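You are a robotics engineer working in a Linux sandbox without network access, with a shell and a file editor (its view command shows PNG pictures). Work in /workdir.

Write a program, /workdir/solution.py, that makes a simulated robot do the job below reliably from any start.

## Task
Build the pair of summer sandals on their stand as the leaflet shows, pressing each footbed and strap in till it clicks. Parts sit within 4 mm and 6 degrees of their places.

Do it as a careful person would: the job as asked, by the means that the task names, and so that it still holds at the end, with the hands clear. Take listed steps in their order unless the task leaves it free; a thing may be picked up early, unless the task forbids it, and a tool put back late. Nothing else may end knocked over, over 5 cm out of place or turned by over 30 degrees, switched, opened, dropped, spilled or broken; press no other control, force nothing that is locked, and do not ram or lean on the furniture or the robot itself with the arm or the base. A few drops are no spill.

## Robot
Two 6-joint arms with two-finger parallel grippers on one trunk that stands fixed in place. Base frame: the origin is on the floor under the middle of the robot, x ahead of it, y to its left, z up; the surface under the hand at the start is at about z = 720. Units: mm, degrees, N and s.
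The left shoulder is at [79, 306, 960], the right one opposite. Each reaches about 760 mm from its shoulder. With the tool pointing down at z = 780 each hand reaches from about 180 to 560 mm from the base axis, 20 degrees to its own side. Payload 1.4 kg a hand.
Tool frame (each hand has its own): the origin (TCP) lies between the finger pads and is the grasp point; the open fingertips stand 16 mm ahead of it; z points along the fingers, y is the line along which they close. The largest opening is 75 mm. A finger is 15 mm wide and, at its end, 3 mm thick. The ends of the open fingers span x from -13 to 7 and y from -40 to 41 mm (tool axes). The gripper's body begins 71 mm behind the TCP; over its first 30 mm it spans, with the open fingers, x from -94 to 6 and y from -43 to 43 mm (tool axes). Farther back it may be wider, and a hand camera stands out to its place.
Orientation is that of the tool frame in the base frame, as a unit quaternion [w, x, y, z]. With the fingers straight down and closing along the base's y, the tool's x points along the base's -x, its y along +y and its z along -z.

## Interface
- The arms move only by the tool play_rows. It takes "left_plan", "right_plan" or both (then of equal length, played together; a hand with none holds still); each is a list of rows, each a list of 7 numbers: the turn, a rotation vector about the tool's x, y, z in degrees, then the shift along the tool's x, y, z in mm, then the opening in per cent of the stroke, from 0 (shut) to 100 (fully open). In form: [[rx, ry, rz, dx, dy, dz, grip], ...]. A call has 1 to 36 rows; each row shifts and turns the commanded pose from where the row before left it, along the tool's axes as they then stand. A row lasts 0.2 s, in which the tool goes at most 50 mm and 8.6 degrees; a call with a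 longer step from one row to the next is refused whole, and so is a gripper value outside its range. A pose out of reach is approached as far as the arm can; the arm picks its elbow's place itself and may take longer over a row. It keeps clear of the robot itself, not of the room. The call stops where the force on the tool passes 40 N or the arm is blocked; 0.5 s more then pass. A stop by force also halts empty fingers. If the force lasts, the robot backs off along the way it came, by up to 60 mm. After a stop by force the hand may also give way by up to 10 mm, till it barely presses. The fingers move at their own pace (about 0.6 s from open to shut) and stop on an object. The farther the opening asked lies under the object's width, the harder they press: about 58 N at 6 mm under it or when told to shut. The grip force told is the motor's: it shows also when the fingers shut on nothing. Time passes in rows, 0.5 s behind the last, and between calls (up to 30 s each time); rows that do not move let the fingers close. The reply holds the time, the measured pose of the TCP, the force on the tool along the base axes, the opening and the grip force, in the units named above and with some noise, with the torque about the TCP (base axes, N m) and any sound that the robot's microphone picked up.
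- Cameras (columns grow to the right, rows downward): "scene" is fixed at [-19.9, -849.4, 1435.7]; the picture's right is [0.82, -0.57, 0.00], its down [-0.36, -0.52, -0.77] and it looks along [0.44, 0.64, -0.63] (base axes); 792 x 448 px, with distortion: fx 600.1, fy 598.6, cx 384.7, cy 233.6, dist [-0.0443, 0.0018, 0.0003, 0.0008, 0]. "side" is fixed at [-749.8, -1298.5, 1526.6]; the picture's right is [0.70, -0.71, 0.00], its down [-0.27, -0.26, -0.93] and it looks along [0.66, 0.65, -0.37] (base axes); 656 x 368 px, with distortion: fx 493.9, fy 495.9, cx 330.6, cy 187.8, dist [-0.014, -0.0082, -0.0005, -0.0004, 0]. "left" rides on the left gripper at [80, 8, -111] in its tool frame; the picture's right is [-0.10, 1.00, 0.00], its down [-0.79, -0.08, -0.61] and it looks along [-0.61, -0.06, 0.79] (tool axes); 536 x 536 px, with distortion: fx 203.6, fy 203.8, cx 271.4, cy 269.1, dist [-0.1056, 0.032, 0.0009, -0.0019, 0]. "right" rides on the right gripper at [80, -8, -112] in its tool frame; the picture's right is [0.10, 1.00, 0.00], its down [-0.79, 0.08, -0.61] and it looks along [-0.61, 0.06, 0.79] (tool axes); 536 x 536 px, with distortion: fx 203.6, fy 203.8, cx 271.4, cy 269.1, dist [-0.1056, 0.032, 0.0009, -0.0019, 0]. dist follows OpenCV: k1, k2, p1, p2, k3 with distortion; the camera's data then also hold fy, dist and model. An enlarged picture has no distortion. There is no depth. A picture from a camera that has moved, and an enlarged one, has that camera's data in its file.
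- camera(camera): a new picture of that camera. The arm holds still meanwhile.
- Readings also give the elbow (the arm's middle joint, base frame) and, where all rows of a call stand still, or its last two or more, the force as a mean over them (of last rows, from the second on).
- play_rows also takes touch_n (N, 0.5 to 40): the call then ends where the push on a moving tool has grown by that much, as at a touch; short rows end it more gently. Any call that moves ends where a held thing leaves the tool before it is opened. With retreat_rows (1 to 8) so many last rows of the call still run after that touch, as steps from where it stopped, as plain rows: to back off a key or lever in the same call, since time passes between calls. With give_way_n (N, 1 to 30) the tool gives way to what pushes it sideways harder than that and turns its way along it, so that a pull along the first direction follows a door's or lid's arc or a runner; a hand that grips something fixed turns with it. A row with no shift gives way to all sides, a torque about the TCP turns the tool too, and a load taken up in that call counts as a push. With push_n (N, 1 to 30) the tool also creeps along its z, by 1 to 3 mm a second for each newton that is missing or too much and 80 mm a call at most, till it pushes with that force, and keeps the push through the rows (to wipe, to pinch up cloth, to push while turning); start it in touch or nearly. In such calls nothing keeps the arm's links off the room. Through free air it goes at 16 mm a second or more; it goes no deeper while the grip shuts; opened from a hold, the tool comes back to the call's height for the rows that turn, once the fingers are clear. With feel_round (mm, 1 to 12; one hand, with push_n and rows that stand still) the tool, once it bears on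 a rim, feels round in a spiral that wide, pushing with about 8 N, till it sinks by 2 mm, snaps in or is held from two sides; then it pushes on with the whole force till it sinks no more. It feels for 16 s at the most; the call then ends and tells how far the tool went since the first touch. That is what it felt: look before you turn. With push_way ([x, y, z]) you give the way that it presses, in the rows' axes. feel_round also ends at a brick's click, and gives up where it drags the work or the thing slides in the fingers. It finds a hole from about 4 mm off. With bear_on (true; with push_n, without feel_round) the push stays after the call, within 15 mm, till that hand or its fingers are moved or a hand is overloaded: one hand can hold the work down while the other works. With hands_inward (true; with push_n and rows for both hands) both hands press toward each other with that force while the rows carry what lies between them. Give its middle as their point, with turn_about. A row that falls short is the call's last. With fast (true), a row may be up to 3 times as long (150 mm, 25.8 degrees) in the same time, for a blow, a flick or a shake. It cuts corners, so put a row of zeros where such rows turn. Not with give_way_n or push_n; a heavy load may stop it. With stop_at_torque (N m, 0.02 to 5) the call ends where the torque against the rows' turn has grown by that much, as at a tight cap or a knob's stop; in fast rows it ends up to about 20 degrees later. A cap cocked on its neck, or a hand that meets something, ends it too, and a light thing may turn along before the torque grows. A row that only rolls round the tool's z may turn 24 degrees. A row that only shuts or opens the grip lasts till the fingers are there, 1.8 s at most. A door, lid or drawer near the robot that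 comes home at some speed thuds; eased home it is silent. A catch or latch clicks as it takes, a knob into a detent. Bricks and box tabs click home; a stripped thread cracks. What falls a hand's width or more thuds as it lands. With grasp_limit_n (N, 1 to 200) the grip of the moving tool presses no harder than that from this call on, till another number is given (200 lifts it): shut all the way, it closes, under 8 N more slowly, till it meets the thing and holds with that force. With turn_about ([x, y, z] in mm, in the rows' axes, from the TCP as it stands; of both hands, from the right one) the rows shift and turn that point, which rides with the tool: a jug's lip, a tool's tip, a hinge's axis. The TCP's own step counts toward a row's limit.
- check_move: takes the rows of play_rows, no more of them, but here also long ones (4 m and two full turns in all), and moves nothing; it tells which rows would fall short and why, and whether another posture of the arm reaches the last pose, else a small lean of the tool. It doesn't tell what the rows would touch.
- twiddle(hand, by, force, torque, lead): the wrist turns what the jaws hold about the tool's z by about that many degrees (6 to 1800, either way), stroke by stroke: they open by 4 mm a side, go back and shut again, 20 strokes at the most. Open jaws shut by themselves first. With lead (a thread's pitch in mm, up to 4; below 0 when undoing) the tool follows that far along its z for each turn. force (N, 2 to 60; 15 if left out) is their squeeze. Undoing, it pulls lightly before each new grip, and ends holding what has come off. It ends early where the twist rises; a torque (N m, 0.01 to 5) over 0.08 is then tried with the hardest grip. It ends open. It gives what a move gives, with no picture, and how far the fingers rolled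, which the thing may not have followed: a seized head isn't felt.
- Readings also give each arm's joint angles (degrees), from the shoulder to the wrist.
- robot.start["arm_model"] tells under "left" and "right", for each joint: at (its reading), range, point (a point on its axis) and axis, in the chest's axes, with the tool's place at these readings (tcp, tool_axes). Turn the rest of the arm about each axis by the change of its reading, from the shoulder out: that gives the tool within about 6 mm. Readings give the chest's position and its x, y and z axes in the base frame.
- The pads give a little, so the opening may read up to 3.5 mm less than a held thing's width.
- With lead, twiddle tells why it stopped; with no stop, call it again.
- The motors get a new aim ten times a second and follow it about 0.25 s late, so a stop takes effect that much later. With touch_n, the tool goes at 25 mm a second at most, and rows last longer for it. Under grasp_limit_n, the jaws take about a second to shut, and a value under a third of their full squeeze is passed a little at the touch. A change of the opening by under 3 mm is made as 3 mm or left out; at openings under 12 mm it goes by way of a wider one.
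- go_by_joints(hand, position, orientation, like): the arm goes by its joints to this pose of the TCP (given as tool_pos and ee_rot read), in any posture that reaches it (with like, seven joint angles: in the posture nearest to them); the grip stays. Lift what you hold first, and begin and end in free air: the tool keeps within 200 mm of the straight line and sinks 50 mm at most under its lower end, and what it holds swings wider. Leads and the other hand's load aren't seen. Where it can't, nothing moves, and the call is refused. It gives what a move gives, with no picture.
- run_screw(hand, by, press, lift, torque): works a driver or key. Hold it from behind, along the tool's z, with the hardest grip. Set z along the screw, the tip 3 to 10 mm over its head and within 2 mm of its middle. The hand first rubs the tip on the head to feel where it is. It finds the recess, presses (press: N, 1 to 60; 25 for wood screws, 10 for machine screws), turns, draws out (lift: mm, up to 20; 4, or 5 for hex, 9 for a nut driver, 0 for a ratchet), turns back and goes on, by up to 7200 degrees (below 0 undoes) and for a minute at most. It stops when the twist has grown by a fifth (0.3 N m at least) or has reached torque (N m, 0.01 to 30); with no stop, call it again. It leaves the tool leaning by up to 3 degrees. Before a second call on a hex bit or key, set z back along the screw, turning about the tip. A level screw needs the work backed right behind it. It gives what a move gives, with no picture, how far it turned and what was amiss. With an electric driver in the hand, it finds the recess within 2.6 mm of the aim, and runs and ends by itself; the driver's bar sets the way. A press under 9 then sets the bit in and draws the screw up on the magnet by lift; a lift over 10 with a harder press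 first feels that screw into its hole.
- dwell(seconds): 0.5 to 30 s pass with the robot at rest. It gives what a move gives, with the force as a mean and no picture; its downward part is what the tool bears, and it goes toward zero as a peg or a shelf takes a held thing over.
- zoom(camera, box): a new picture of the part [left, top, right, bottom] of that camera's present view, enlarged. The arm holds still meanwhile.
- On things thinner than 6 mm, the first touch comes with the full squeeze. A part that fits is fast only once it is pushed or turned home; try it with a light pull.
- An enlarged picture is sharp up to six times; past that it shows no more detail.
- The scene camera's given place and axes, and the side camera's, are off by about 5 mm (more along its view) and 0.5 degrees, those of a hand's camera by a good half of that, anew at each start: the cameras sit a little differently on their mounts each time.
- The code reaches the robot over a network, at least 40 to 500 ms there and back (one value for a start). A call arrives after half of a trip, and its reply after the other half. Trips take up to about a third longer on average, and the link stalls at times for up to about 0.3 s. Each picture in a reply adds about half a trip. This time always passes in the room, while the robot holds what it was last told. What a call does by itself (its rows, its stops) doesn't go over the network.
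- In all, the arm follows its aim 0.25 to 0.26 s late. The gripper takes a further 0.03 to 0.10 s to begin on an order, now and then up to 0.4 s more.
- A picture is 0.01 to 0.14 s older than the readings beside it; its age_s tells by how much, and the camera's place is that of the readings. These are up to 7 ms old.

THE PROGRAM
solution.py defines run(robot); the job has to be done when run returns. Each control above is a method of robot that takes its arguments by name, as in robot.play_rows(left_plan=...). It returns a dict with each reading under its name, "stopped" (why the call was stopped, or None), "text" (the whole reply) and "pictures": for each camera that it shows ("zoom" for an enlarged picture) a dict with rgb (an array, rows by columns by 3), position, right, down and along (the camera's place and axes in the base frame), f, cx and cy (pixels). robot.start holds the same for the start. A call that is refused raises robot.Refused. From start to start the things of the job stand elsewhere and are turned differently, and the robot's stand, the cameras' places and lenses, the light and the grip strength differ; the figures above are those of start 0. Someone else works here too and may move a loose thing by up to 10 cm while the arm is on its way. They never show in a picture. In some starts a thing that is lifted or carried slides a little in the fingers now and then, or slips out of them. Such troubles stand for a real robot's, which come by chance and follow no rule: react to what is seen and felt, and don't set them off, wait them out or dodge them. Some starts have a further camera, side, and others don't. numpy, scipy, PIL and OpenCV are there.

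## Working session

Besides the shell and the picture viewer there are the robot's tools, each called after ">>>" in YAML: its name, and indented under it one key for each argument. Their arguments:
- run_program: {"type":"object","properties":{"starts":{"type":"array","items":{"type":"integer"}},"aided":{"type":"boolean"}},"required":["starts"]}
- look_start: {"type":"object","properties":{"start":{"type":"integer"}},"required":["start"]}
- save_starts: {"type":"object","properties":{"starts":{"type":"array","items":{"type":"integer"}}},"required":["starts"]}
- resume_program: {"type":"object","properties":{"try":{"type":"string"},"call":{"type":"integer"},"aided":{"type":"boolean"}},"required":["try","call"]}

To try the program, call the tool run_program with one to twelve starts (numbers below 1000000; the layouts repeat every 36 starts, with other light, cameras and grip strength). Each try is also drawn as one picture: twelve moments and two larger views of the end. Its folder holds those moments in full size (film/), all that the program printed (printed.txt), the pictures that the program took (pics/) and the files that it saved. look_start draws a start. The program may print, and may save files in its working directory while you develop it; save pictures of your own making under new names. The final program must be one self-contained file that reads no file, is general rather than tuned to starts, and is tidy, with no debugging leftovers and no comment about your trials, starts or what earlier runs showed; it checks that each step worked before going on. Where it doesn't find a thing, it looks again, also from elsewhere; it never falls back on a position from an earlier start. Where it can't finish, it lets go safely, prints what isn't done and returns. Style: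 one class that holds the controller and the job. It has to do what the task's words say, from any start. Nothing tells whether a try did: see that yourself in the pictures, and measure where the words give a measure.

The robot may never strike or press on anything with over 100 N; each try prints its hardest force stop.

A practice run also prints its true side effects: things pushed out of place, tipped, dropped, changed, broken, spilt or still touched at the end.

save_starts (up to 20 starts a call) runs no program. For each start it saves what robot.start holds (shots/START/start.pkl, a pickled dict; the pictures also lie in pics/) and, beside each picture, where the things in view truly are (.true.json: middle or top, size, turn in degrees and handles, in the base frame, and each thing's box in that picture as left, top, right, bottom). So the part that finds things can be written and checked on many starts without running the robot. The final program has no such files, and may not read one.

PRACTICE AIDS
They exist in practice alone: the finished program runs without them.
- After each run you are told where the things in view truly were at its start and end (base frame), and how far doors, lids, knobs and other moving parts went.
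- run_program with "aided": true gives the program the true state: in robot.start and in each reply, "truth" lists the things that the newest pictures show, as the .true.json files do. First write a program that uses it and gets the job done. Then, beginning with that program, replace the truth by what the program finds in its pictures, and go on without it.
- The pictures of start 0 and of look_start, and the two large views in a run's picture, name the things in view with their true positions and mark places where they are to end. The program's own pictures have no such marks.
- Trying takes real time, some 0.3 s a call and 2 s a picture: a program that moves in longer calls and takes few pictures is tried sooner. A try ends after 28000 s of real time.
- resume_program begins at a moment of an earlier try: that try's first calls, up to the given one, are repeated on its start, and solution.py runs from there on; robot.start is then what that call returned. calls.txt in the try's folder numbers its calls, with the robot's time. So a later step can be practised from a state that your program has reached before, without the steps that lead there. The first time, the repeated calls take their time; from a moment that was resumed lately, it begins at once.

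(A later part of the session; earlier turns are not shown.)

```bash
cd /workdir; cat src/d_control.py
```

```text
# ----------------------------------------------------------------------------- the controller and the job

STROKE = 75  # the widest opening
HOVER, CLEAR, SKIM = 50, 32, 30  # how far the hand stays off things before a grip, after it, and with a load
# What is unknown about an arm, and by how much: joint offsets, its base, the camera's mount, sag, and play.
OFFSETS, BASE, MOUNT, SAG, PLAY = slice(0, 6), slice(6, 12), slice(12, 18), slice(18, 22), slice(22, 28)
PLAY_SPREAD = np.array([0.08, 0.08, 0.08, 0.12, 0.12, 0.15])
ARM_SPREAD = np.r_[[1.8] * 6, 0.8, 1, 0.5, 3, 3, 3, 0.35, 0.35, 0.35, 3, 3, 5, 0.15, 0.15, 0.3, 0.4, PLAY_SPREAD]
LINK_MASSES = ((1.2, (0, 0, 130)), (0.9, (120, 0, 50)), (0.45, (20, 0, -55)), (0.4, (0, 0, -15)), (0.7, (-3, 0, -75)))
WORK_CENTRE = at(450, 0, 740)
PARKED = np.array([-40, 0, 95, 80, 90, 0.0])
# Ways round an obstacle: how much higher, what part nearer to the shoulder, how much farther ahead.
DETOURS = ((0, 0, 0), (40, 0, 0), (80, 0.1, 0), (80, 0, 40), (130, 0.15, 0), (130, 0.3, 0), (150, 0, 50),
           (200, 0.3, 0), (220, 0.5, 0), (260, 0.3, 60))
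LOAD_DETOURS = tuple(product((20, 60, 110), (0, 0.15, 0.3), (-40, 0, 40, 80, 120)))
JOINT_STIFFNESS = np.radians([80, 80, 80, 10, 10, 10])  # N m per degree
JUMP = np.array([5, 5, 5, 7, 7, 7])  # how far a thing may have been nudged, or have slid in the fingers
SLIDE = np.array([1.5, 3, 1.5, 2, 0.5, 2])  # how far a held part tends to give, in the tool's axes
BEARING = 4.5  # N: an upward force that friction alone doesn't explain
SHIFT = np.array([0, 0, 0.7, 1.5, 1.5, 0])  # how far a touch tends to push a platform
SEAT_PLAY = {"platform": (2.6, 4.5), "footbed": (3.5, 6), "strap": (5, 11.5)}  # beside and above a seat
ROOMY = 1.2  # the room that the fingers are to keep beside other things
MOVE_COST = 12


def body_room(hand, frames, opening):
    """How far the wrist, the camera and the gripper stay off the robot's beam and the arms' posts on it."""
    on_tool = [(85, 8 * SIDE[hand], -121, 22), (46, 6 * SIDE[hand], -124, 13), (-45, 0, -150, 37), (-55, 0, -93, 46)]
    on_tool += [(x, y, -86, 22) for x in (-78, -10) for y in (-27, 27)]
    groups, gaps = [(frames[3], [(0, 0, 0, 52)]), (frames[4], [(0, 0, 10, 34)]), (frames[6], on_tool)], []
    for side in (1, -1):
        finger = np.array([(-82, 12, -61, 22), (-40, 5, -54, 28), (-3, 14, -57, 19), (-2, 6, -31, 19), (-3, -4, 7, 19)])
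        groups.append((frames[6] @ at(y=side * opening / 2), finger * (1, side, 1, 1)))
    for T, balls in groups:
        balls = np.array(balls, float)
        x, y, z = np.moveaxis(apply(T, balls[:, :3]), -1, 0)
        for outside in ([x - 159, abs(y) - 426, abs(z - 825.5) - 28.5], [np.hypot(x - 60, abs(y) - 300) - 57, z - 1025]):
            gaps.append((norm(np.maximum(outside, 0), axis=0) - balls[:, 3]).min(-1))
    return np.min(gaps, 0)


def weight_torques(hand, frames):
    """The torques (N m) that the arm's own weight puts on its second to fifth joints."""
    frames = frames[1:6]
    axes = [T[..., :3, 1] for T in frames[:3]] + [SIDE[hand] * frames[3][..., :3, 0]]
    centres = [(T @ np.r_[centre, 1])[..., :3] for T, (_, centre) in zip(frames, LINK_MASSES)]
    return np.stack([sum((np.cross(centres[k] - frames[j][..., :3, 3], (0, 0, -0.00981 * LINK_MASSES[k][0])) * axis).sum(-1)
                         for k in range(j, 5)) for j, axis in enumerate(axes)], -1)


class SandalBuilder:
    """Keeps a running estimate of the arms' errors and of where all things are, and builds the sandals with it."""

    def __init__(self, robot):
        self.robot, self.rng, self.troubles = robot, np.random.default_rng(1), (RuntimeError, robot.Refused)
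        self.state, self.covariance = np.zeros(0), np.zeros((0, 0))
        self.arms = [self.new_arm(hand) for hand in SIDE]
        self.things, self.heaps, self.brushing, self.surveyed, self.clicks = [], [], False, None, 0
        self.board = self.new_thing("board", "board", board_shape())
        self.stand = self.new_thing("stand", "stand", stand_shape())
        self.steps = [[], []] + [[] for _ in STRAPS]
        for side, mirror in (("left", -1), ("right", 1)):
            platform = self.new_thing(f"{side} platform", "platform", platform_shape(mirror),
                                      sole_holds(mirror, 0, 7, (-42, -52)))
            footbed = self.new_thing(f"{side} footbed", "footbed", footbed_shape(mirror),
                                     sole_holds(mirror, FOOTBED_INSET, 4, (-28, -42)))
            seats = [(platform, self.stand, at(mirror * SANDAL_OFFSET, 0, STAND_TOP)), (footbed, platform, at(z=RECESS_FLOOR))]
            seats += [(self.new_thing(f"{colour} strap", "strap", strap_shape(strap), strap_holds(strap), strap), platform,
                       at(mirror * strap.x, strap.y, SOCKET_FLOOR + TANG)) for colour, strap in STRAPS.items()]
            for tasks, (part, parent, T) in zip(self.steps, seats):
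                tasks.append(Record(name=part.name, parent=parent, T=T, side=side, clicks=0, done=False))

    def new_arm(self, hand):
        lens = self.robot.start["pictures"][hand]
        arm = Record(hand=hand, lens=lens, slot=self.allot(ARM_SPREAD), q=None, grip=100.0, load=None, held=None, bumps=0)
        self.read(arm, self.robot.start)
        camera = at(*lens["position"])
        camera[:3, :3] = Rotation.from_matrix(np.c_[lens["right"], lens["down"], lens["along"]]).as_matrix()
        arm.mount, arm.command, arm.lead = inv(arm.reading) @ camera, arm.reading, np.eye(4)
        return arm

    def new_thing(self, name, kind, shape, holds=(), strap=None):
        self.things.append(Record(name=name, kind=kind, shape=shape, holds=holds, strap=strap, origin=None, holder=None,
                                  slot=self.allot(np.ones(6)), sure=False, near=WORK_CENTRE[:2, 3], sights=[],
                                  seat=None, presses=0, fused=False, put_off=False))
        thing = self.things[-1]
        thing.spare_holds = askew_pinches(strap) if strap else []
        thing.material = strap.material if strap else {"stand": WOOD, "platform": CORK, "footbed": TAN, "board": FELT}[kind]
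        thing.attitudes = [resting(shape, turned(x=tilt)) for tilt in ((90, 0) if strap else (0,))]
        thing.floors = (FELT_Z,) if kind == "stand" else (TABLE_Z + 2, FELT_Z, FELT_Z, FELT_Z + STAND_TOP)
        thing.wobble = np.array({"strap": (5, 5, 5, 3.5, 3.5, 1.5), "stand": (2, 2, 3, 4, 4, 8)}.get(kind, (1, 1, 3, 3.5, 3.5, 3)))
        return thing

    # ------------------------------------------------------------------------- the estimate

    def allot(self, spread):
        """Adds unknowns to the estimate and tells their place in it."""
        slot = slice(len(self.state), len(self.state) + len(spread))
        self.state, self.covariance = np.pad(self.state, (0, len(spread))), np.pad(self.covariance, (0, len(spread)))
        self.covariance[slot, slot] = np.diag(np.square(spread))
        return slot

    def assume(self, thing, T, spread, holder=None):
        """Starts a thing's estimate afresh at T, in the room, a hand or another thing, with a spread along its axes."""
        thing.origin, thing.holder = T, holder
        self.state[thing.slot] = self.covariance[thing.slot] = self.covariance[:, thing.slot] = 0
        self.doubt(thing, spread)

    def forget(self, thing):
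        thing.near = self.where(thing)[:2, 3]
        thing.origin, thing.holder, thing.sure = None, None, False

    def fuse(self, part, seat):
        """Makes a part that has clicked in one shape with its platform."""
        self.assume(part, seat.T, np.zeros(6), seat.parent)
        seat.parent.shape = join([seat.parent.shape, placed(part.shape, seat.T)])
        part.sure, part.fused, part.seat = True, True, seat

    def distrust(self, arm):
        """Marks the movable things round a hand for a new look."""
        for thing in self.things:
            if self.known(thing) and thing.holds and thing is not arm.load and not thing.fused:
                thing.sure &= clearance(placed(thing.shape, self.where(thing)), self.tool(arm)[:3, 3], 0, 150) >= 150

    def doubt(self, thing, spread):
        axes = np.kron(np.eye(2), thing.origin[:3, :3])
        self.covariance[thing.slot, thing.slot] += axes.T @ np.diag(np.square(spread)) @ axes

    def tool(self, arm, state=None):
        """Where the tool truly is."""
        errors = (self.state if state is None else state)[..., arm.slot]
        q = arm.q + errors[..., OFFSETS] + errors[..., PLAY]
        q[..., 1:5] += errors[..., SAG] * weight_torques(arm.hand, links(arm.hand, arm.q))
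        return WORK_CENTRE @ step(errors[..., BASE]) @ inv(WORK_CENTRE) @ links(arm.hand, q)[-1]

    def camera(self, arm, state=None):
        errors = (self.state if state is None else state)[..., arm.slot]
        return self.tool(arm, state) @ arm.mount @ step(errors[..., MOUNT])

    def where(self, thing, state=None):
        T = thing.origin @ step((self.state if state is None else state)[..., thing.slot])
        if thing.holder is None:
            return T
        return (self.tool if hasattr(thing.holder, "hand") else self.where)(thing.holder, state) @ T

    def known(self, thing):
        return thing.origin is not None and (not hasattr(thing.holder, "shape") or self.known(thing.holder))

    def assembly(self, thing):
        """A thing's shape with all that rides on it."""
        riders = [other for other in self.things if other.holder is thing and not other.fused]
        return join([thing.shape] + [placed(self.assembly(rider), rider.origin @ step(self.state[rider.slot]))
                                     for rider in riders])

    def bunch(self, thing):
        """A list of a thing, if there is one, and all that rides on it."""
        if thing is None:
            return []
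        return [thing] + [member for rider in self.things if rider.holder is thing for member in self.bunch(rider)]

    def solve(self, arm, T, opening=None):
        """The joint readings at which the tool truly is at T, and the room left to the arm's limits."""
        errors = self.state[arm.slot]
        q, room = joints(arm.hand, WORK_CENTRE @ inv(step(errors[BASE])) @ inv(WORK_CENTRE) @ T)
        q -= errors[OFFSETS] + errors[PLAY]
        frames = links(arm.hand, q)
        q[..., 1:5] -= errors[SAG] * weight_torques(arm.hand, frames)
        body = body_room(arm.hand, frames, arm.opening if opening is None else opening)
        return q, np.min([room, (q - JOINT_LOW).min(-1), (JOINT_HIGH - q).min(-1), body / 1.5], 0)

    def linearise(self, predict, state):
        """A predicted pose, and how it changes with each unknown."""
        poses = predict(state + 1e-3 * np.eye(len(state) + 1, len(state), -1))
        return poses[0], numbers(inv(poses[0]) @ poses[1:]).T / 1e-3

    def spread_of(self, predict):
        slopes = self.linearise(predict, self.state)[1]
        return slopes @ self.covariance @ slopes.T

    def absorb(self, predict, result):
        """Takes a fitted pose into the estimate: an iterated Kalman step."""
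        state = self.state
        for _ in range(3):
            Z, slopes = self.linearise(predict, state)
            spread = slopes @ self.covariance @ slopes.T
            spread += np.diag(np.r_[[0.08] * 3, [0.15] * 3] ** 2 + 0.002 * np.diag(spread))
            gain = self.covariance @ slopes.T @ inv(np.eye(6) + result.information @ spread)
            miss = numbers(inv(Z) @ result.Z) + slopes @ (state - self.state)
            state = self.state + gain @ (result.information @ miss + result.pull)
        covariance = self.covariance - gain @ result.information @ slopes @ self.covariance
        self.state, self.covariance = state, (covariance + covariance.T) / 2

    def limbs(self, arm):
        """The shape of an arm as it stands."""
        centres, radii = limb_balls(arm.hand, joints(arm.hand, self.tool(arm))[0], arm.mount[:3, 3])
        return join([placed(gripper_shape(arm.opening), self.tool(arm))]
                    + [block(x, y, [(z - r, r, r), (z + r, r, r)], GREY) for (x, y, z), r in zip(centres, 0.85 * radii)])

    def scene(self, without=(), arms=(), keep_out=False, cloth=True):
        """The table, the known things and these arms as one shape; with keep_out, also where no hand may go."""
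        shapes = [block(450, 0, [(TABLE_Z - 40, 420, 1000), (TABLE_Z, 420, 1000)], TABLE)]
        shapes += [heap.snug if self.brushing else heap.wide for heap in self.heaps if cloth]
        shapes += [placed(thing.shape, self.where(thing)) for thing in self.things
                   if self.known(thing) and not thing.fused and not any(thing is other for other in without)]
        shapes += [self.limbs(arm) for arm in arms]
        if keep_out and self.board.origin is None:
            shapes.append(block(750, 0, [(TABLE_Z, 220, 500), (TABLE_Z + 280, 140, 500)], OTHER))
        elif keep_out:
            leaflet = loft([[(x, y + lean, z) for x, y in ((-300, 185), (300, 185), (300, 400), (-300, 400))]
                            for z, lean in ((-9, 0), (270, 140))], OTHER)
            shapes.append(placed(leaflet, self.where(self.board)))
        return join(shapes)

    def other(self, arm):
        return self.arms[arm is self.arms[0]]

    # ------------------------------------------------------------------------- moving

    def heard(self, reply):
        self.clicks += "snap" in str(reply.get("heard"))
        return reply

    def read(self, arm, reply):
        w, x, y, z = reply[f"{arm.hand}_ee_rot"]
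        arm.reading = pose(Rotation.from_quat([x, y, z, w]).as_rotvec(degrees=True), reply[f"{arm.hand}_tool_pos"])
        arm.opening, before, arm.q = reply[f"{arm.hand}_opening"], arm.q, joints(arm.hand, arm.reading)[0]
        arm.force = np.array(reply[f"{arm.hand}_ft_force"])
        if before is not None:
            kept = np.exp(-norm(arm.q - before) / 40)
            play = np.arange(len(self.state))[arm.slot][PLAY]
            self.state[play] *= kept
            self.covariance[play] *= kept
            self.covariance[:, play] *= kept
            self.covariance[play, play] += (1 - kept ** 2) * PLAY_SPREAD ** 2

    def play(self, arm, poses, **options):
        """Leads the command through these poses, in the frame of the readings. Tells why it stopped, if it did."""
        path = [arm.command]
        for T in poses:
            angle, distance = apart(path[-1], T)
            count = int(max(angle / 8, distance / 45) / (3 if options.get("fast") else 1)) + 1
            path += list(between(path[-1], T, np.arange(1, count + 1) / count))
        path = np.array(path)
        rows = np.c_[numbers(inv(path[:-1]) @ path[1:]), np.full(len(path) - 1, arm.grip)]
        for first in range(0, len(rows), 36):
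            reply = self.robot.play_rows(**{f"{arm.hand}_plan": rows[first:first + 36].tolist()}, **options)
            self.read(arm, self.heard(reply))
            arm.command, short = path[min(first + 36, len(rows))], "out of reach" in reply["text"]
            if reply["stopped"]:
                line = np.concatenate([between(A, B, np.linspace(0, 1, 60)) for A, B in zip(path, path[1:])])
                angles, distances = apart(line, arm.reading @ arm.lead)
                arm.command = line[np.argmin(distances + angles)]
            if arm.load is not None and arm.opening < 0.5 * arm.held.width:
                part, arm.load = arm.load, None
                self.forget(part)
                self.distrust(arm)
                raise RuntimeError(f"the {part.name} slipped out of the fingers")
            if short and apart(arm.command, arm.reading @ arm.lead)[1] > 7:
                arm.command = arm.reading @ arm.lead
                raise RuntimeError(f"the {arm.hand} arm fell short")
            if reply["stopped"]:
                return reply["stopped"]
        return None

    def aim(self, arm, T):
        """The reading at which the tool truly is at T."""
        q, room = self.solve(arm, T)
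        if np.min(room) < 0:
            raise RuntimeError(f"a pose is out of the {arm.hand} arm's reach")
        return links(arm.hand, q)[-1]

    def slide(self, arm, T, pace=8, **options):
        """Goes straight to T, by pace mm a row."""
        start, end = arm.command @ inv(arm.lead), self.aim(arm, T)
        angle, distance = apart(start, end)
        count = int(max(distance, 3 * angle) / pace) + 1
        return self.play(arm, between(start, end, np.arange(1, count + 1) / count) @ arm.lead, **options)

    def withdraw(self, arm, shift, pace=8):
        """Moves the tool by shift, and toward its shoulder as far as its reach requires."""
        T = at(*shift) @ self.tool(arm)
        inward = unit(np.r_[(60, 300 * SIDE[arm.hand]) - T[:2, 3], 0])
        goals = at(*np.outer(inward, np.linspace(0, 1.5, 16) * norm(shift))) @ T
        room = self.solve(arm, goals)[1]
        goal = goals[np.argmax(np.minimum(room, 3))]
        self.slide(arm, goal, pace)
        self.settle(arm, goal, 5)

    def settle(self, arm, T, tolerance=1.1, tries=4):
        """Works off what the joints' friction leaves between the tool and T, unless it bears on something."""
        for attempt in range(tries + 1):
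            miss = numbers(inv(arm.reading) @ self.aim(arm, T))
            if arm.force[2] > BEARING:
                return
            if norm(miss) < tolerance or attempt == tries:
                break
            if norm(miss) > 25 or self.play(arm, [arm.command @ step(0.7 * miss)]):
                raise RuntimeError(f"the {arm.hand} arm is held up")
        arm.lead = inv(arm.reading) @ arm.command

    def relax(self, arm):
        """Stops leaning on whatever the hand touches."""
        if apart(arm.command, arm.reading @ arm.lead)[1] > 2:
            self.play(arm, [arm.reading @ arm.lead])

    def set_opening(self, arm, opening):
        arm.grip = float(np.clip(100 * opening / STROKE, 0, 100))
        self.play(arm, [arm.command])

    def room_for(self, arm, T, opening, scene, load=None, enough=12.0):
        """How far the arm, and a load given in the tool's frame, stay off a scene at a tool pose."""
        points, radii = gripper_balls(round(opening))
        if load is not None:
            points, radii = np.concatenate([points, load]), np.r_[radii, np.zeros(len(load))]
        limbs, sizes = limb_balls(arm.hand, joints(arm.hand, T)[0], arm.mount[:3, 3])
        return min(clearance(scene, limbs, sizes, enough), clearance(scene, apply(T, points), radii, enough))

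    def route(self, arm, T):
        """Joint readings that lead to T round whatever is in the way; None if there is no free way."""
        start, load = self.tool(arm), None
        if arm.load is not None:
            load = apply(inv(start) @ self.where(arm.load), self.assembly(arm.load).points[::3])
        scene = self.scene(self.bunch(arm.load), [self.other(arm)], keep_out=True)

        def room(tool, enough=16):
            return self.room_for(arm, tool, arm.opening, scene, load, enough)

        def readings(q):
            return q + np.linspace(arm.q - q[0], goal - q[-1], len(q))

        def is_free(way):
            needs = np.minimum((end_rooms - 2.5 + 0.5 * np.c_[way.gone, way.gone[-1] - way.gone]).min(1), 14)
            body = body_room(arm.hand, links(arm.hand, readings(way.q)), arm.opening)
            return (body.min() > min(body[0] - 1, body[-1] - 1, 8)
                    and all(room(tool) >= need for tool, need in zip(way.tools, needs)))
        goal, end_rooms = self.solve(arm, T)[0], np.array([room(start), room(T)])
        ways = [self.detour(arm, start, T, *detour) for detour in DETOURS[min(2 * arm.bumps, 4):]]
        if load is None or arm.bumps:
            return next((readings(way.q)[1:] for way in ways if is_free(way)), None)
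        ways += [way for way in (self.detour(arm, start, T, *detour) for detour in LOAD_DETOURS) if way.reach > 6]
        risks, options = self.drop_risks(ways, load, scene), []
        for k in islice((k for k in np.argsort(risks) if is_free(ways[k])), 4):
            tools = self.lowered(arm, ways[k].tools, room)
            options.append((risks[k] + (apply(tools, load)[..., 2].min(1) - FELT_Z).sum(), k, tools))
        return readings(joints(arm.hand, min(options)[2])[0])[1:] if options else None

    def detour(self, arm, start, end, rise, inward, ahead):
        """A way by the joints between two tool poses, through two poses that are moved aside from them."""
        moved = np.array([start, end])
        moved[:, :2, 3] += inward * ((60, 300 * SIDE[arm.hand]) - moved[:, :2, 3]) + (ahead, 0)
        moved[:, 2, 3] = np.maximum(moved[:, 2, 3], moved[:, 2, 3].min() + rise)
        corners, reach = joints(arm.hand, np.array([start, *moved, end]))
        corners[1:3] = np.clip(corners[1:3], JOINT_LOW + 6, JOINT_HIGH - 6)
        lengths = np.r_[0, np.cumsum(norm(np.diff(corners, axis=0) * (1.5, 1.5, 1, 0.8, 0.8, 0.6), axis=1) + 1e-6)]
        gone = lengths[-1] * (1 - np.cos(np.linspace(0, np.pi, int(lengths[-1] / 3.5) + 4))) / 2
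        q = np.stack([np.interp(gone, lengths, column) for column in corners.T], 1)
        return Record(q=q, tools=links(arm.hand, q)[-1], gone=gone, reach=reach[1:3].min())

    def drop_risks(self, ways, load, scene):
        """For each way, how long it keeps a load over tall things or toward the board's long edges."""
        heights = cv2.dilate(np.clip(self.height_maps(scene, ())[0] - FELT_Z, 0, 150), np.ones((31, 31)))
        board, risks = self.where(self.board), []
        for way in ways:
            places = apply(way.tools, load)[..., :2]
            beneath = lookup(heights, (MAP_CORNER - places)[..., ::-1]).max(1)
            aside = np.abs((places.mean(1) - board[:2, 3]) @ board[:2, 1])
            risks.append((20 + beneath + 2 * np.maximum(aside - 90, 0)).sum())
        return risks

    def lowered(self, arm, tools, room):
        """A way brought as low as is safe, so that a load that slips out doesn't fall far."""
        sinks = np.zeros(len(tools))
        for k in range(1, len(tools) - 1):
            lower = at(z=-10.0 * np.arange(1, 25)) @ tools[k]
            for T, reach in zip(lower, self.solve(arm, lower)[1]):
                if reach < 7 or room(T, SKIM) < SKIM:
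                    break
                sinks[k] += 10
        rows_apart = np.abs(np.subtract.outer(np.arange(len(tools)), np.arange(len(tools))))
        return at(z=-(sinks + 10 * np.maximum(rows_apart - 1, 0)).min(1)) @ tools

    def travel(self, arm, T, opening=None):
        """Goes by the joints to T. The fingers narrow to an opening before, or widen to it afterwards."""
        if opening is not None and opening < arm.opening - 3:
            self.set_opening(arm, opening)
        readings = self.route(arm, T)
        if readings is None:
            raise RuntimeError(f"no free way for the {arm.hand} arm")
        arm.command, arm.lead = arm.reading, np.eye(4)
        stopped = self.play(arm, links(arm.hand, readings)[-1])
        if stopped or apart(self.tool(arm), T)[1] > 25:
            arm.bumps += 1
            self.distrust(arm)
            raise RuntimeError(f"the {arm.hand} arm was held up on its way")
        arm.bumps = 0
        if opening is not None and opening > arm.opening + 3:
            self.set_opening(arm, opening)

    def park(self, arm):
        """Takes an empty hand out of the way; if the other one bars its way, that goes first."""
        if arm.load is None and np.abs(arm.q - PARKED).max() > 10:
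            home, other = links(arm.hand, PARKED)[-1], self.other(arm)
            if other.load is None and self.route(arm, home) is None:
                self.travel(other, links(other.hand, PARKED)[-1], STROKE)
            self.travel(arm, home, STROKE)
```

```bash
cd /workdir; cat src/e_seeing.py
```

```text
    # ------------------------------------------------------------------------- seeing

    def enlarged(self, arm, box):
        return self.heard(self.robot.zoom(camera=arm.hand, box=[int(v) for v in box]))["pictures"]["zoom"]

    def zoom(self, arm, points, margin):
        """An enlarged picture of points, given in the camera's frame; None if they are out of its view."""
        lens, size = arm.lens, np.array(arm.lens["rgb"].shape[1::-1])
        points = points[points[:, 2] > 0.45 * norm(points, axis=1)]
        if len(points) < 2:
            return None
        uv = cv2.projectPoints(points, np.zeros(3), np.zeros(3), lens_matrix(lens), np.array(lens["dist"], float))[0][:, 0]
        border = margin * lens["f"] / np.median(points[:, 2])
        low, high = np.maximum(uv.min(0) - border, 0.08 * size), np.minimum(uv.max(0) + border, size * (0.92, 0.7))
        if (high - low).min() < 8:
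            return None
        return picture(self.enlarged(arm, (*low, *high)))

    def look(self, arm, thing):
        """Finds a thing's pose in a picture from where the arm stands. Takes in a good fit and tells its quality, else 0."""
        def predict(state):
            return inv(self.camera(arm, state)) @ self.where(thing, state)
        guess, spread = predict(self.state), 2.5 * self.spread_of(predict) + np.diag([0.3] * 3 + [0.5] * 3) ** 2
        pic = self.zoom(arm, apply(guess, thing.shape.points), 10 + 1.5 * np.sqrt(np.diag(spread)[3:].max()))
        if pic is None:
            return 0
        around = join([self.scene([thing], [self.other(arm)]), placed(gripper_shape(arm.opening), self.tool(arm))])
        around = placed(around, inv(self.camera(arm)))
        result = fit(pic, thing.shape, guess, spread, around, self.rng)
        if result.count and result.quality < 0.7 and thing is not self.board:
            moved = fit(pic, thing.shape, guess, spread + np.diag(JUMP ** 2), around, self.rng)
            if moved.quality > max(result.quality + 0.15, 0.52) and moved.count > max(0.8 * result.count, 25):
                self.doubt(thing, JUMP)
                result = moved
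        if result.quality < GOOD_FIT[thing.kind]:
            return 0
        self.absorb(predict, result)
        return result.quality * min(1, result.count / 40) ** 0.3

    def is_draped(self, arm, offsets=(0,)):
        """Whether cloth shows on the strap in a hand, along lines that lie so far beside its wall's middle."""
        part, line = arm.load, arch(arm.load.strap, 40)[0]
        wall = apply(inv(self.camera(arm)) @ self.where(part), np.concatenate([line + (0, y, 0) for y in offsets]))
        pic = self.zoom(arm, wall, 10) if part.material != RED else None
        return pic is not None and lookup(patches(pic, RED, 25, 9) & pic.seen, pixels(pic, wall)).sum() > 2

    def look_at_fingers(self, arm):
        """Finds how the camera sits on the hand."""
        def predict(state):
            return inv(arm.mount @ step(state[..., arm.slot][..., MOUNT]))
        shape, guess = gripper_shape(arm.opening, 1.5), predict(self.state)
        pic = self.zoom(arm, apply(guess, shape.points), 10)
        result = fit(pic, shape, guess, 1.5 * self.spread_of(predict) + 0.01 * np.eye(6), NOTHING, self.rng)
        if result.quality >= GOOD_FIT["fingers"]:
            self.absorb(predict, result)
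        return result.quality >= GOOD_FIT["fingers"]

    def viewpoints(self, arm, target, distances, steepness=0.35, ahead=10, haste=0.7, count=2500):
        """Free tool poses in reach whose camera has the target in view; with haste the near ones tend to come first."""
        azimuth, height = self.rng.uniform(0, 2 * np.pi, count), self.rng.uniform(steepness, 1, count)
        sight = -np.c_[np.sqrt(1 - height ** 2)[:, None] * np.c_[np.cos(azimuth), np.sin(azimuth)], height]
        aside = unit(np.cross(sight, self.rng.normal(size=(count, 3))))
        tools = np.tile(np.eye(4), (count, 1, 1))
        tools[:, :3, :3] = np.stack([np.cross(aside, sight), aside, sight], -1)
        tools = tools @ turned(self.rng.uniform(-15, 15, count), ahead + self.rng.uniform(-5, 5, count))
        tools[:, :3, 3] = target - sight * self.rng.uniform(*distances, (count, 1)) - tools[:, :3, :3] @ arm.mount[:3, 3]
        q, room = self.solve(arm, tools, STROKE)
        efforts = norm((q - arm.q) * (1, 1, 1, 0.7, 0.7, 0.5), axis=1)
        usable = np.nonzero((room > 10) & (np.abs(q[:, 4] - 90) < 55) & (tools[:, 0, 3] > 200))[0]
        scene, other = self.scene(keep_out=True), self.limbs(self.other(arm))
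        if not all(self.known(thing) for thing in self.things):
            scene = join([scene, block(450, 0, [(TABLE_Z, 300, 700), (TABLE_Z + 105, 300, 700)], OTHER)])
        for k in usable[np.argsort((efforts ** haste * self.rng.uniform(0.3, 1, count))[usable])][:150]:
            if all(self.room_for(arm, tools[k], STROKE, shape, enough=gap) >= gap for shape, gap in ((scene, 35), (other, 65))):
                yield tools[k], haste * efforts[k]

    def inspect(self, arm, thing, distances=(200, 320), choices=10, haste=1):
        """Goes to where a look at the thing promises to tell most, and looks."""
        def predict(state):
            return self.where(thing, state)
        T, spread = predict(self.state), self.spread_of(predict)
        around = self.scene([thing], [self.other(arm)])
        rated = []
        for tool, effort in self.viewpoints(arm, apply(T, thing.shape.points).mean(0), distances, haste=haste):
            camera = tool @ arm.mount
            Z, hiding = inv(camera) @ T, join([around, placed(gripper_shape(STROKE), tool)])
            edges = visible_edges(WIDE, thing.shape, Z, placed(hiding, inv(camera)))
            normals = crossways(apply(Z, edges.points), edges.tangents @ Z[:3, :3].T)
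            moves = (pixels(WIDE, apply(Z @ step(1e-3 * np.eye(7, 6, -1)), edges.points)) * normals).sum(-1)
            slopes = (moves[1:] - moves[0]) / 1e-3
            left = np.trace(inv(inv(spread + np.eye(6)) + (slopes * edges.weights) @ slopes.T / 10))
            sight = unit(camera[:3, 3] - T[:3, 3])
            stale = sum(max(0, sight @ other - 0.8) * 10 for other in thing.sights[-4:])
            rated.append((np.log(left) + effort / 150 + stale, tool, sight))
            if len(rated) == choices:
                break
        for _, tool, sight in sorted(rated, key=lambda entry: entry[0]):
            if self.route(arm, tool) is not None:
                thing.sights.append(sight)
                self.travel(arm, tool, STROKE)
                if thing is not self.stand and apart(T, self.where(self.stand))[1] < 200:
                    self.look(arm, self.stand)
                return self.look(arm, thing)
        return 0

    def free_arm(self, y):
        """The empty hand that is nearer to a place; the other one makes way."""
        arm = max((arm for arm in self.arms if arm.load is None), key=lambda arm: SIDE[arm.hand] * y)
        self.park(self.other(arm))
        return arm

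    def can_lie_so(self, thing):
        """Whether a thing, as it is taken to lie, neither floats nor is buried in others."""
        shape, firm = placed(thing.shape, self.where(thing)), self.scene(self.bunch(thing), cloth=False)
        floats = clearance(self.scene(self.bunch(thing)), shape.points) > 8
        inside = [clearance(firm, centre, enough=1) < 0 for centre in shape.centres]
        return not floats and clearance(firm, shape.points) > -8 and np.mean(inside) < 0.5

    def confirm(self, thing):
        """Checks and refines a thing's pose by looks from two sides that agree."""
        arm, looks, first = self.free_arm(self.where(thing)[1, 3]), [], 0
        while len(looks) < 5 and looks.count(0) < 2 and not thing.sure:
            before, is_part = self.where(thing), thing is not self.stand
            looks.append(self.inspect(arm, thing, (240, 350)))
            if is_part and sum(apart(before, self.where(thing))) > 15:
                first = len(looks) - 1
            best = sorted([0, *looks[first:]])[-2:]
            thing.sure = all(best) and np.mean(best) > PROVEN_FIT[thing.kind] and (not is_part or self.can_lie_so(thing))
        if not thing.sure:
            self.forget(thing)
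        elif self.known(self.board):
            self.look(arm, self.board)

    # ------------------------------------------------------------------------- searching

    def overview(self, arm, spot):
        """Goes over a spot and takes a view of the table from straight above, one pixel to the millimetre."""
        for tool, _ in self.viewpoints(arm, np.r_[spot, FELT_Z], (380, 450), 0.87, 15):
            if tool[2, 3] > FELT_Z + 190 and abs(tool[1, 1]) > 0.85 and self.route(arm, tool) is not None:
                break
        else:
            return None
        self.travel(arm, tool, STROKE)
        camera = self.camera(arm)
        above = at(*camera[:3, 3]) @ turned(z=-90) @ turned(x=180)
        mosaic = {"rgb": np.zeros(MAP_SIZE + (3,), np.uint8), "f": camera[2, 3] - FELT_Z,
                  "cx": MAP_CORNER[1] - camera[1, 3], "cy": MAP_CORNER[0] - camera[0, 3]}
        for left in (0.08, 0.36, 0.64):
            for top in (0.04, 0.32):
                tile = self.enlarged(arm, np.array([left, top, left + 0.29, top + 0.29]) * len(arm.lens["rgb"]))
                warp = lens_matrix(mosaic) @ (inv(above) @ camera)[:3, :3] @ inv(lens_matrix(tile))
                cv2.warpPerspective(cv2.GaussianBlur(tile["rgb"], (0, 0), 0.8), warp, MAP_SIZE[::-1], mosaic["rgb"],
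                                    borderMode=cv2.BORDER_TRANSPARENT)
        view = Record(**vars(picture(mosaic)), camera=above, arm=arm)
        view.seen &= ~covered(view, placed(gripper_shape(arm.opening), self.tool(arm)).corners[1:], 21)
        view.cloth = patches(view, RED, 19, 41)
        return view

    def overviews(self, near, spread):
        """Views from above, each of the place where a thing that hasn't been seen yet most likely is."""
        odds = bump(near, spread) * (np.abs(MAP_PLACES - (440, 0)) < (250, 660)).all(2)
        for _ in range(20):
            spot = MAP_PLACES[np.unravel_index(cv2.blur(odds, (351, 251)).argmax(), MAP_SIZE)]
            odds *= 1 - 0.6 * bump(spot, 130)
            view = self.overview(self.free_arm(spot[1]), np.clip(spot, (300, -520), (530, 520)))
            if view is not None:
                odds[view.seen] *= 0.15
                yield view

    def recognise(self, view, thing, overdue):
        """Looks for a lost thing in a view from above; once overdue, also tilted and on top of others.

        An empty platform looks much like one with a footbed in it, so a footbed is taken to lie there last of all.
        """
        region, attitudes, floors, anyhow = ~view.cloth, thing.attitudes, thing.floors, overdue >= 0
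        if self.known(self.board):
            x, y = np.moveaxis((MAP_PLACES - self.where(self.board)[:2, 3]) @ self.where(self.board)[:2, :2], 2, 0)
            region &= (y > -205) & (y < np.where(np.abs(x) < 300, 190, 320))
        twins = [other for other in self.things if self.known(other) and (
            other.material == thing.material or overdue < 8 and (thing.kind, other.kind) == ("footbed", "platform"))]
        for twin in twins if thing.strap or not anyhow else ():
            region &= ~covered(view, placed(twin.shape, self.where(twin)).corners, 15)
        if anyhow and thing is not self.stand:
            turns = Rotation.random(10, self.rng).as_rotvec(degrees=True) if thing.strap else self.rng.normal(0, 8, (3, 3))
            attitudes, floors = attitudes + [resting(thing.shape, T) for T in pose(turns)], floors + (FELT_Z + 38, FELT_Z + 46)
        whole = Record(**{**vars(thing), "shape": self.assembly(thing)})
        around, least, best = placed(self.scene(), inv(view.camera)), SURE_FIT[thing.kind], None
        for T in proposals(view, whole, attitudes, floors, region, self.rng):
            axes = np.kron(np.eye(2), T[:3, :3])
            spread = axes.T @ np.diag(thing.wobble * (1.2, 1.2, 0.7, 0.8, 0.8, 2)) ** 2 @ axes
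            result = fit(view, whole.shape, inv(view.camera) @ T, spread, around, self.rng)
            T, shown = view.camera @ result.Z, lookup(view.seen, pixels(view, apply(result.Z, thing.shape.points))).mean()
            quality = result.quality * min(1, result.count / 60) ** 0.3
            mistaken = any(norm((T - P)[:2, 3]) < 25 and (thing.strap or T[:3, 1] @ P[:3, 1] > 0.9)
                           for P in map(self.where, twins))
            if quality > least and shown > 0.75 and not mistaken:
                least, best = quality, T
        if best is not None and thing is self.stand:
            sight = best[:3, 3] - view.camera[:3, 3]
            place = view.camera[:3, 3] + sight * (FELT_Z - view.camera[2, 3]) / sight[2]
            self.assume(thing, at(*place) @ turned(z=np.degrees(np.arctan2(*best[1::-1, 0]))), (0.1, 0.1, 5, 25, 25, 0.2))
            self.look(view.arm, thing)
        elif best is not None:
            self.assume(thing, best, np.r_[thing.wobble[:3] * (1, 1, 0.7), [9 if anyhow else 6] * 3])
        return best is not None

    def find(self, things, views, patience):
        """Goes through views from above till these things are found; after so many views, in odd poses too."""
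        for count, view in enumerate(views):
            seen = [thing for thing in things
                    if not thing.sure and (self.known(thing) or self.recognise(view, thing, count - patience))]
            view.slopes.clear()
            for thing in seen:
                self.confirm(thing)
            if all(thing.sure for thing in things):
                return
        raise LookupError("can't find the " + ", ".join(thing.name for thing in things if not thing.sure))

    def locate(self, thing):
        """Makes sure of a thing that is in doubt: near its last place first, then farther round it."""
        if self.known(thing):
            self.doubt(thing, 0.5 * JUMP * ((0, 0, 1, 1, 1, 0) if thing is self.stand or thing.seat else 1))
            self.confirm(thing)
        if not thing.sure:
            self.find([thing], chain(self.overviews(thing.near, 90), self.overviews(thing.near, 250)), 1)

    def survey(self):
        """Finds the stand, learns the arms' errors on it, then finds the board, any cloth and the parts."""
        for arm in self.arms:
            if not any(self.look_at_fingers(arm) for _ in range(4)):
                raise RuntimeError(f"the {arm.hand} camera doesn't see its fingers")
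        self.locate(self.stand)
        for arm in self.arms:
            self.park(self.other(arm))
            looks = (self.inspect(arm, self.stand, (300, 420), 4, 0.2) for _ in range(10))
            if len(list(islice(filter(None, looks), 4))) < 4:
                raise RuntimeError(f"the {arm.hand} camera doesn't see the stand")
        search = chain.from_iterable(self.overviews(self.where(self.stand)[:2, 3], (190, 600)) for _ in range(2))
        views = list(islice(search, 5))
        votes = sum(view.seen * (patches(view, FELT, 5, 15) - 0.25) for view in views)
        self.assume(self.board, felt_pose(votes), (0.1, 0.1, 1.5, 7, 7, 0.3))
        self.board.sure = True
        cloth = sum(view.seen * (view.cloth - 0.5) for view in views) > 0
        count, labels, sizes, _ = cv2.connectedComponentsWithStats(cloth.astype(np.uint8))
        heaps = [MAP_PLACES[labels == k] for k in range(1, count) if sizes[k, 4] > 5000]
        self.heaps = [Record(wide=heap_shape(places, 1), snug=heap_shape(places, 0.85)) for places in heaps]
        self.surveyed = np.any([view.seen for view in views], 0) & ~cloth
        kinds = ("platform",), ("footbed", "strap")
        for wanted, all_views in zip(kinds, tee(chain(views, search))):
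            self.find([thing for thing in self.things if thing.kind in wanted], all_views, 8)
        return True
```

```bash
cd /workdir; cat src/f_plan.py
```

```text
    # ------------------------------------------------------------------------- planning

    def ways_in(self, part, seat):
        """Poses in which a part may be let go in its seat, each with the rise to come down from."""
        T = self.where(seat.parent) @ seat.T
        if part.kind == "platform":
            return [Record(T=T, rise=14, height=0, cost=0, seat=seat)]
        if part.kind == "footbed":
            return [Record(T=T @ at(z=3.5), rise=6, height=2, cost=0, seat=seat)]
        return [Record(T=T @ at(z=height - TANG) @ turned(x=tilt) @ turned(z=yaw) @ at(z=TANG),
                       rise=SOCKET_TOP - SOCKET_FLOOR + 4 - height, height=height, cost=height / 4 + abs(tilt) / 3, seat=seat)
                for height, lean in ((2, 0), (6, 0), (9, 0), (9, 4), (10, 8)) for tilt in {lean, -lean} for yaw in (0, 180)]

    def height_maps(self, scene, firm):
        """From above: the greatest height near each place, and the least height of firm materials there."""
        heights, floors = np.zeros((2, *MAP_SIZE), np.float32)
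        tops = scene.corners[..., 2].max(1)
        for k in np.argsort(tops):
            outline = cv2.convexHull((MAP_CORNER - scene.corners[k, :, :2])[:, ::-1].astype(np.int32))
            cv2.fillConvexPoly(heights, outline, tops[k])
            cv2.fillConvexPoly(floors, outline, tops[k] * (scene.materials[k] in firm))
        heights[~self.surveyed] = np.inf
        return cv2.dilate(heights, disc(17)), cv2.erode(floors, disc(5))

    def rest_places(self, part, scene, tilt=0):
        """Poses in which a part would lie flat and free, or topple from a tilt. A sole needs a floor under its middle."""
        attitude = part.attitudes[0]
        if part.strap:
            top = self.tool(part.holder) @ at(z=-100) if self.holder_of(part) else at(z=100) @ self.where(part)
            attitude = resting(part.shape, turned(x=90 + tilt) @ turned(z=180 * ((inv(self.where(part)) @ top)[1, 3] < 0)))
        highest, lowest = self.height_maps(scene, (FELT, TABLE, WOOD, PRINT, part.material))
        rng = np.random.default_rng(0)
        x, y, yaws = rng.uniform((-600, -150, 0), (600, 150, 360), (80000, 3)).T
        poses = self.where(self.board) @ at(x, y) @ turned(z=yaws) @ attitude
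        outline = part.shape.points[rng.permutation(len(part.shape.points))[:80]]
        floors = lookup(lowest, (MAP_CORNER - poses[:, :2, 3])[:, ::-1])
        free = np.nonzero((floors > 0) & (np.abs(poses[:, 1, 3]) < 600))[0]

        def under(heights, point):
            return lookup(heights, (MAP_CORNER - poses[free, :2] @ np.r_[point, 1])[:, ::-1]) - floors[free]
        for point in np.concatenate([outline * (narrowed, 1, 1) for narrowed in (1, 0.6, 0.2)]):
            free = free[under(highest, point) < 4.5]
        for point in outline * (1 if part.strap else (0.75, 0.28, 1)):
            free = free[under(lowest, point) > -4.5]
        cells = np.round(np.c_[x / 30, y / 30, yaws / 10][free])
        free = np.sort(free[np.unique(cells, axis=0, return_index=True)[1]])[:500]
        overhangs = np.mean([under(lowest, point) < -4.5 for point in outline], 0)
        lifts = floors[free] + np.max([under(highest, point) for point in outline], 0) - self.where(self.board)[2, 3]
        return [Record(T=at(z=lift) @ T, rise=10, cost=abs(lift) / 6 + 12 * overhang, seat=None)
                for T, lift, overhang in zip(poses[free], lifts, overhangs)]

    def reach_costs(self, arm, part, places, holds, least=3):
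        """For each place of a part and each hold, how awkward it is for the arm there and a little above."""
        tools = places[:, None] @ np.array([held.T for held in holds])
        body = np.array([(x, y, -71, 1) for x in (-94, 6) for y in (-43, 43)])
        floors = apply(places, part.shape.centres)[..., 2].min(1) - 25
        usable = ((tools[:, :, 2] @ body.T).min(2) > floors[:, None]) & (joints(arm.hand, tools)[1] > -3)
        room = np.zeros(usable.shape)
        openings = np.broadcast_to([held.opening for held in holds], usable.shape)[usable]
        room[usable] = np.minimum(*(self.solve(arm, at(z=rise) @ tools[usable], openings)[1] for rise in (0, 35)))
        return np.where(room > least, 25 / np.maximum(room, 1), np.inf)

    def is_free(self, arm, tools, opening, scene, margin):
        return (self.solve(arm, tools, opening)[1].min() > 2 + margin
                and all(self.room_for(arm, T, opening, scene, enough=3) > margin for T in tools))

    def can_open(self, arm, tool):
        return self.is_free(arm, tool[None], STROKE, self.scene(), 2.5)

    def can_take(self, arm, part, T, held, scene, margin):
        """Whether the open hand gets to a part at T with this hold."""
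        tools = T @ at(*np.outer(held.away, (0, 12, 25, HOVER))) @ held.T
        return (self.is_free(arm, tools, held.opening, scene, margin)
                and self.is_free(arm, tools[:3], held.opening, placed(self.assembly(part), T), margin - 0.2))

    def can_leave(self, arm, T, held, scene, margin, wider=0):
        """Whether the hand can bring a part down to T, open, draw back and rise."""
        away = way_out(T, held)
        shifts = np.array([(0, 0, 35), (0, 0, 15), (0, 0, 0), 15 * away, CLEAR * away, CLEAR * away + (0, 0, 30)])
        return self.is_free(arm, at(*shifts.T) @ T @ held.T, held.opening + wider, scene, margin)

    def holder_of(self, part):
        return next((arm for arm in self.arms if arm.load is part), None)

    def hold_in(self, arm):
        """The arm's hold on its load as it has turned out."""
        return Record(**{**vars(arm.held), "T": inv(self.where(arm.load)) @ self.tool(arm)})

    def plan(self, part, seat):
        """The first move of the cheapest way to bring a part into a seat."""
        scene, goals = self.scene(self.bunch(part), keep_out=True), self.ways_in(part, seat)
        move = self.cheapest_way(part, part.holds, [], goals, scene)
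        if move is None or move.cost > 2 * MOVE_COST + 6:
            move = self.cheapest_way(part, part.holds, self.rest_places(part, scene), goals, scene)
        return move

    def plan_rest(self, part):
        """A move that brings a part to any free place, with any hold that gets at it, in need a tight one."""
        scene, T, holds = self.scene(self.bunch(part), keep_out=True), self.where(part), part.holds + part.spare_holds
        costs = np.min([self.reach_costs(arm, part, T[None], holds)[0] for arm in self.arms], 0) + [held.cost for held in holds]
        holds = [holds[k] for k in np.argsort(costs) if np.isfinite(costs[k])]
        for margin in (ROOMY, -0.5):
            free = (held for held in holds if any(self.can_take(arm, part, T, held, scene, margin) for arm in self.arms))
            free = part.holds if self.holder_of(part) else list(islice(free, 60))
            for tilt in (0, 30, -30, 50, -50)[:5 if part.strap else 1] if free else ():
                move = self.cheapest_way(part, free, [], self.rest_places(part, scene, tilt), scene, margin)
                if move:
                    return move
        return None

    def cheapest_way(self, part, holds, rests, goals, scene, margin=ROOMY):
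        """Searches ways of up to three moves by reach alone, and strikes out what collides till a way holds."""
        places = [Record(T=self.where(part), cost=np.inf)] + rests + goals
        poses, is_goal = np.array([place.T for place in places]), np.arange(len(places)) > len(rests)
        grips = [(arm, held) for arm in self.arms for held in holds]
        reach = [self.reach_costs(arm, part, poses, holds) for arm in self.arms]
        holder = self.holder_of(part)
        if holder:
            grips.append((holder, self.hold_in(holder)))
            reach.append(self.reach_costs(holder, part, poses, [grips[-1][1]], 1))
        takes = np.hstack(reach) + [held.cost for _, held in grips]
        puts = np.hstack(reach) + [[place.cost] for place in places]
        if holder:
            takes[0], takes[:, -1], takes[0, -1] = np.inf, np.inf, 0

        @lru_cache(None)
        def works(taking, place, grip):
            arm, held = grips[grip]
            if holder and grip == len(grips) - 1:
                return taking or self.can_leave(arm, poses[place], held, scene, -1)
            if taking:
                return self.can_take(arm, part, poses[place], held, scene, margin)
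            return self.can_leave(arm, poses[place], held, scene, margin - 0.2)

        while True:
            to_go, layers = np.where(is_goal, 0, np.inf), []
            for _ in range(3 if rests else 1):
                after = puts + to_go[:, None]
                total = takes + after.min(0) + MOVE_COST
                to_go = np.where(is_goal, 0, total.min(1))
                layers.append((total.argmin(1), after.argmin(0)))
            if np.isinf(to_go[0]):
                return None
            place, checks = 0, []
            for grip_at, place_for in reversed(layers):
                if not is_goal[place]:
                    checks += [(True, place, grip_at[place]), (False, place_for[grip_at[place]], grip_at[place])]
                    place = place_for[grip_at[place]]
            failed = [check for check in checks if not works(*check)]
            for taking, place, grip in failed:
                (takes if taking else puts)[place, grip] = np.inf
            if not failed:
                arm, held = grips[checks[0][2]]
                return Record(cost=to_go[0], arm=arm, held=held, goal=places[checks[1][1]])

    def choose(self, seats):
        """Shares the loose parts out among the open seats of a step, and gives the pair to begin with."""
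        parts = [part for part in self.things if part.seat is None and any(part.name == seat.name for seat in seats)]
        if len(seats) == 1:
            return parts[0], seats[0]
        costs, blocked = np.full((len(parts), len(seats)), np.inf), 1000
        for (i, part), (j, seat) in product(enumerate(parts), enumerate(seats)):
            if part.name == seat.name:
                move = self.plan(part, seat) if self.known(part) and self.known(seat.parent) else None
                costs[i, j] = move.cost if move else blocked
        pairs = min((list(enumerate(order)) for order in permutations(range(len(seats)))),
                    key=lambda pairs: sum(costs[pair] for pair in pairs))
        # The awkward part goes first, while there is most room, unless it can't be had yet.
        i, j = max(pairs, key=lambda pair: (costs[pair] < blocked, costs[pair]))
        return parts[i], seats[j]
```

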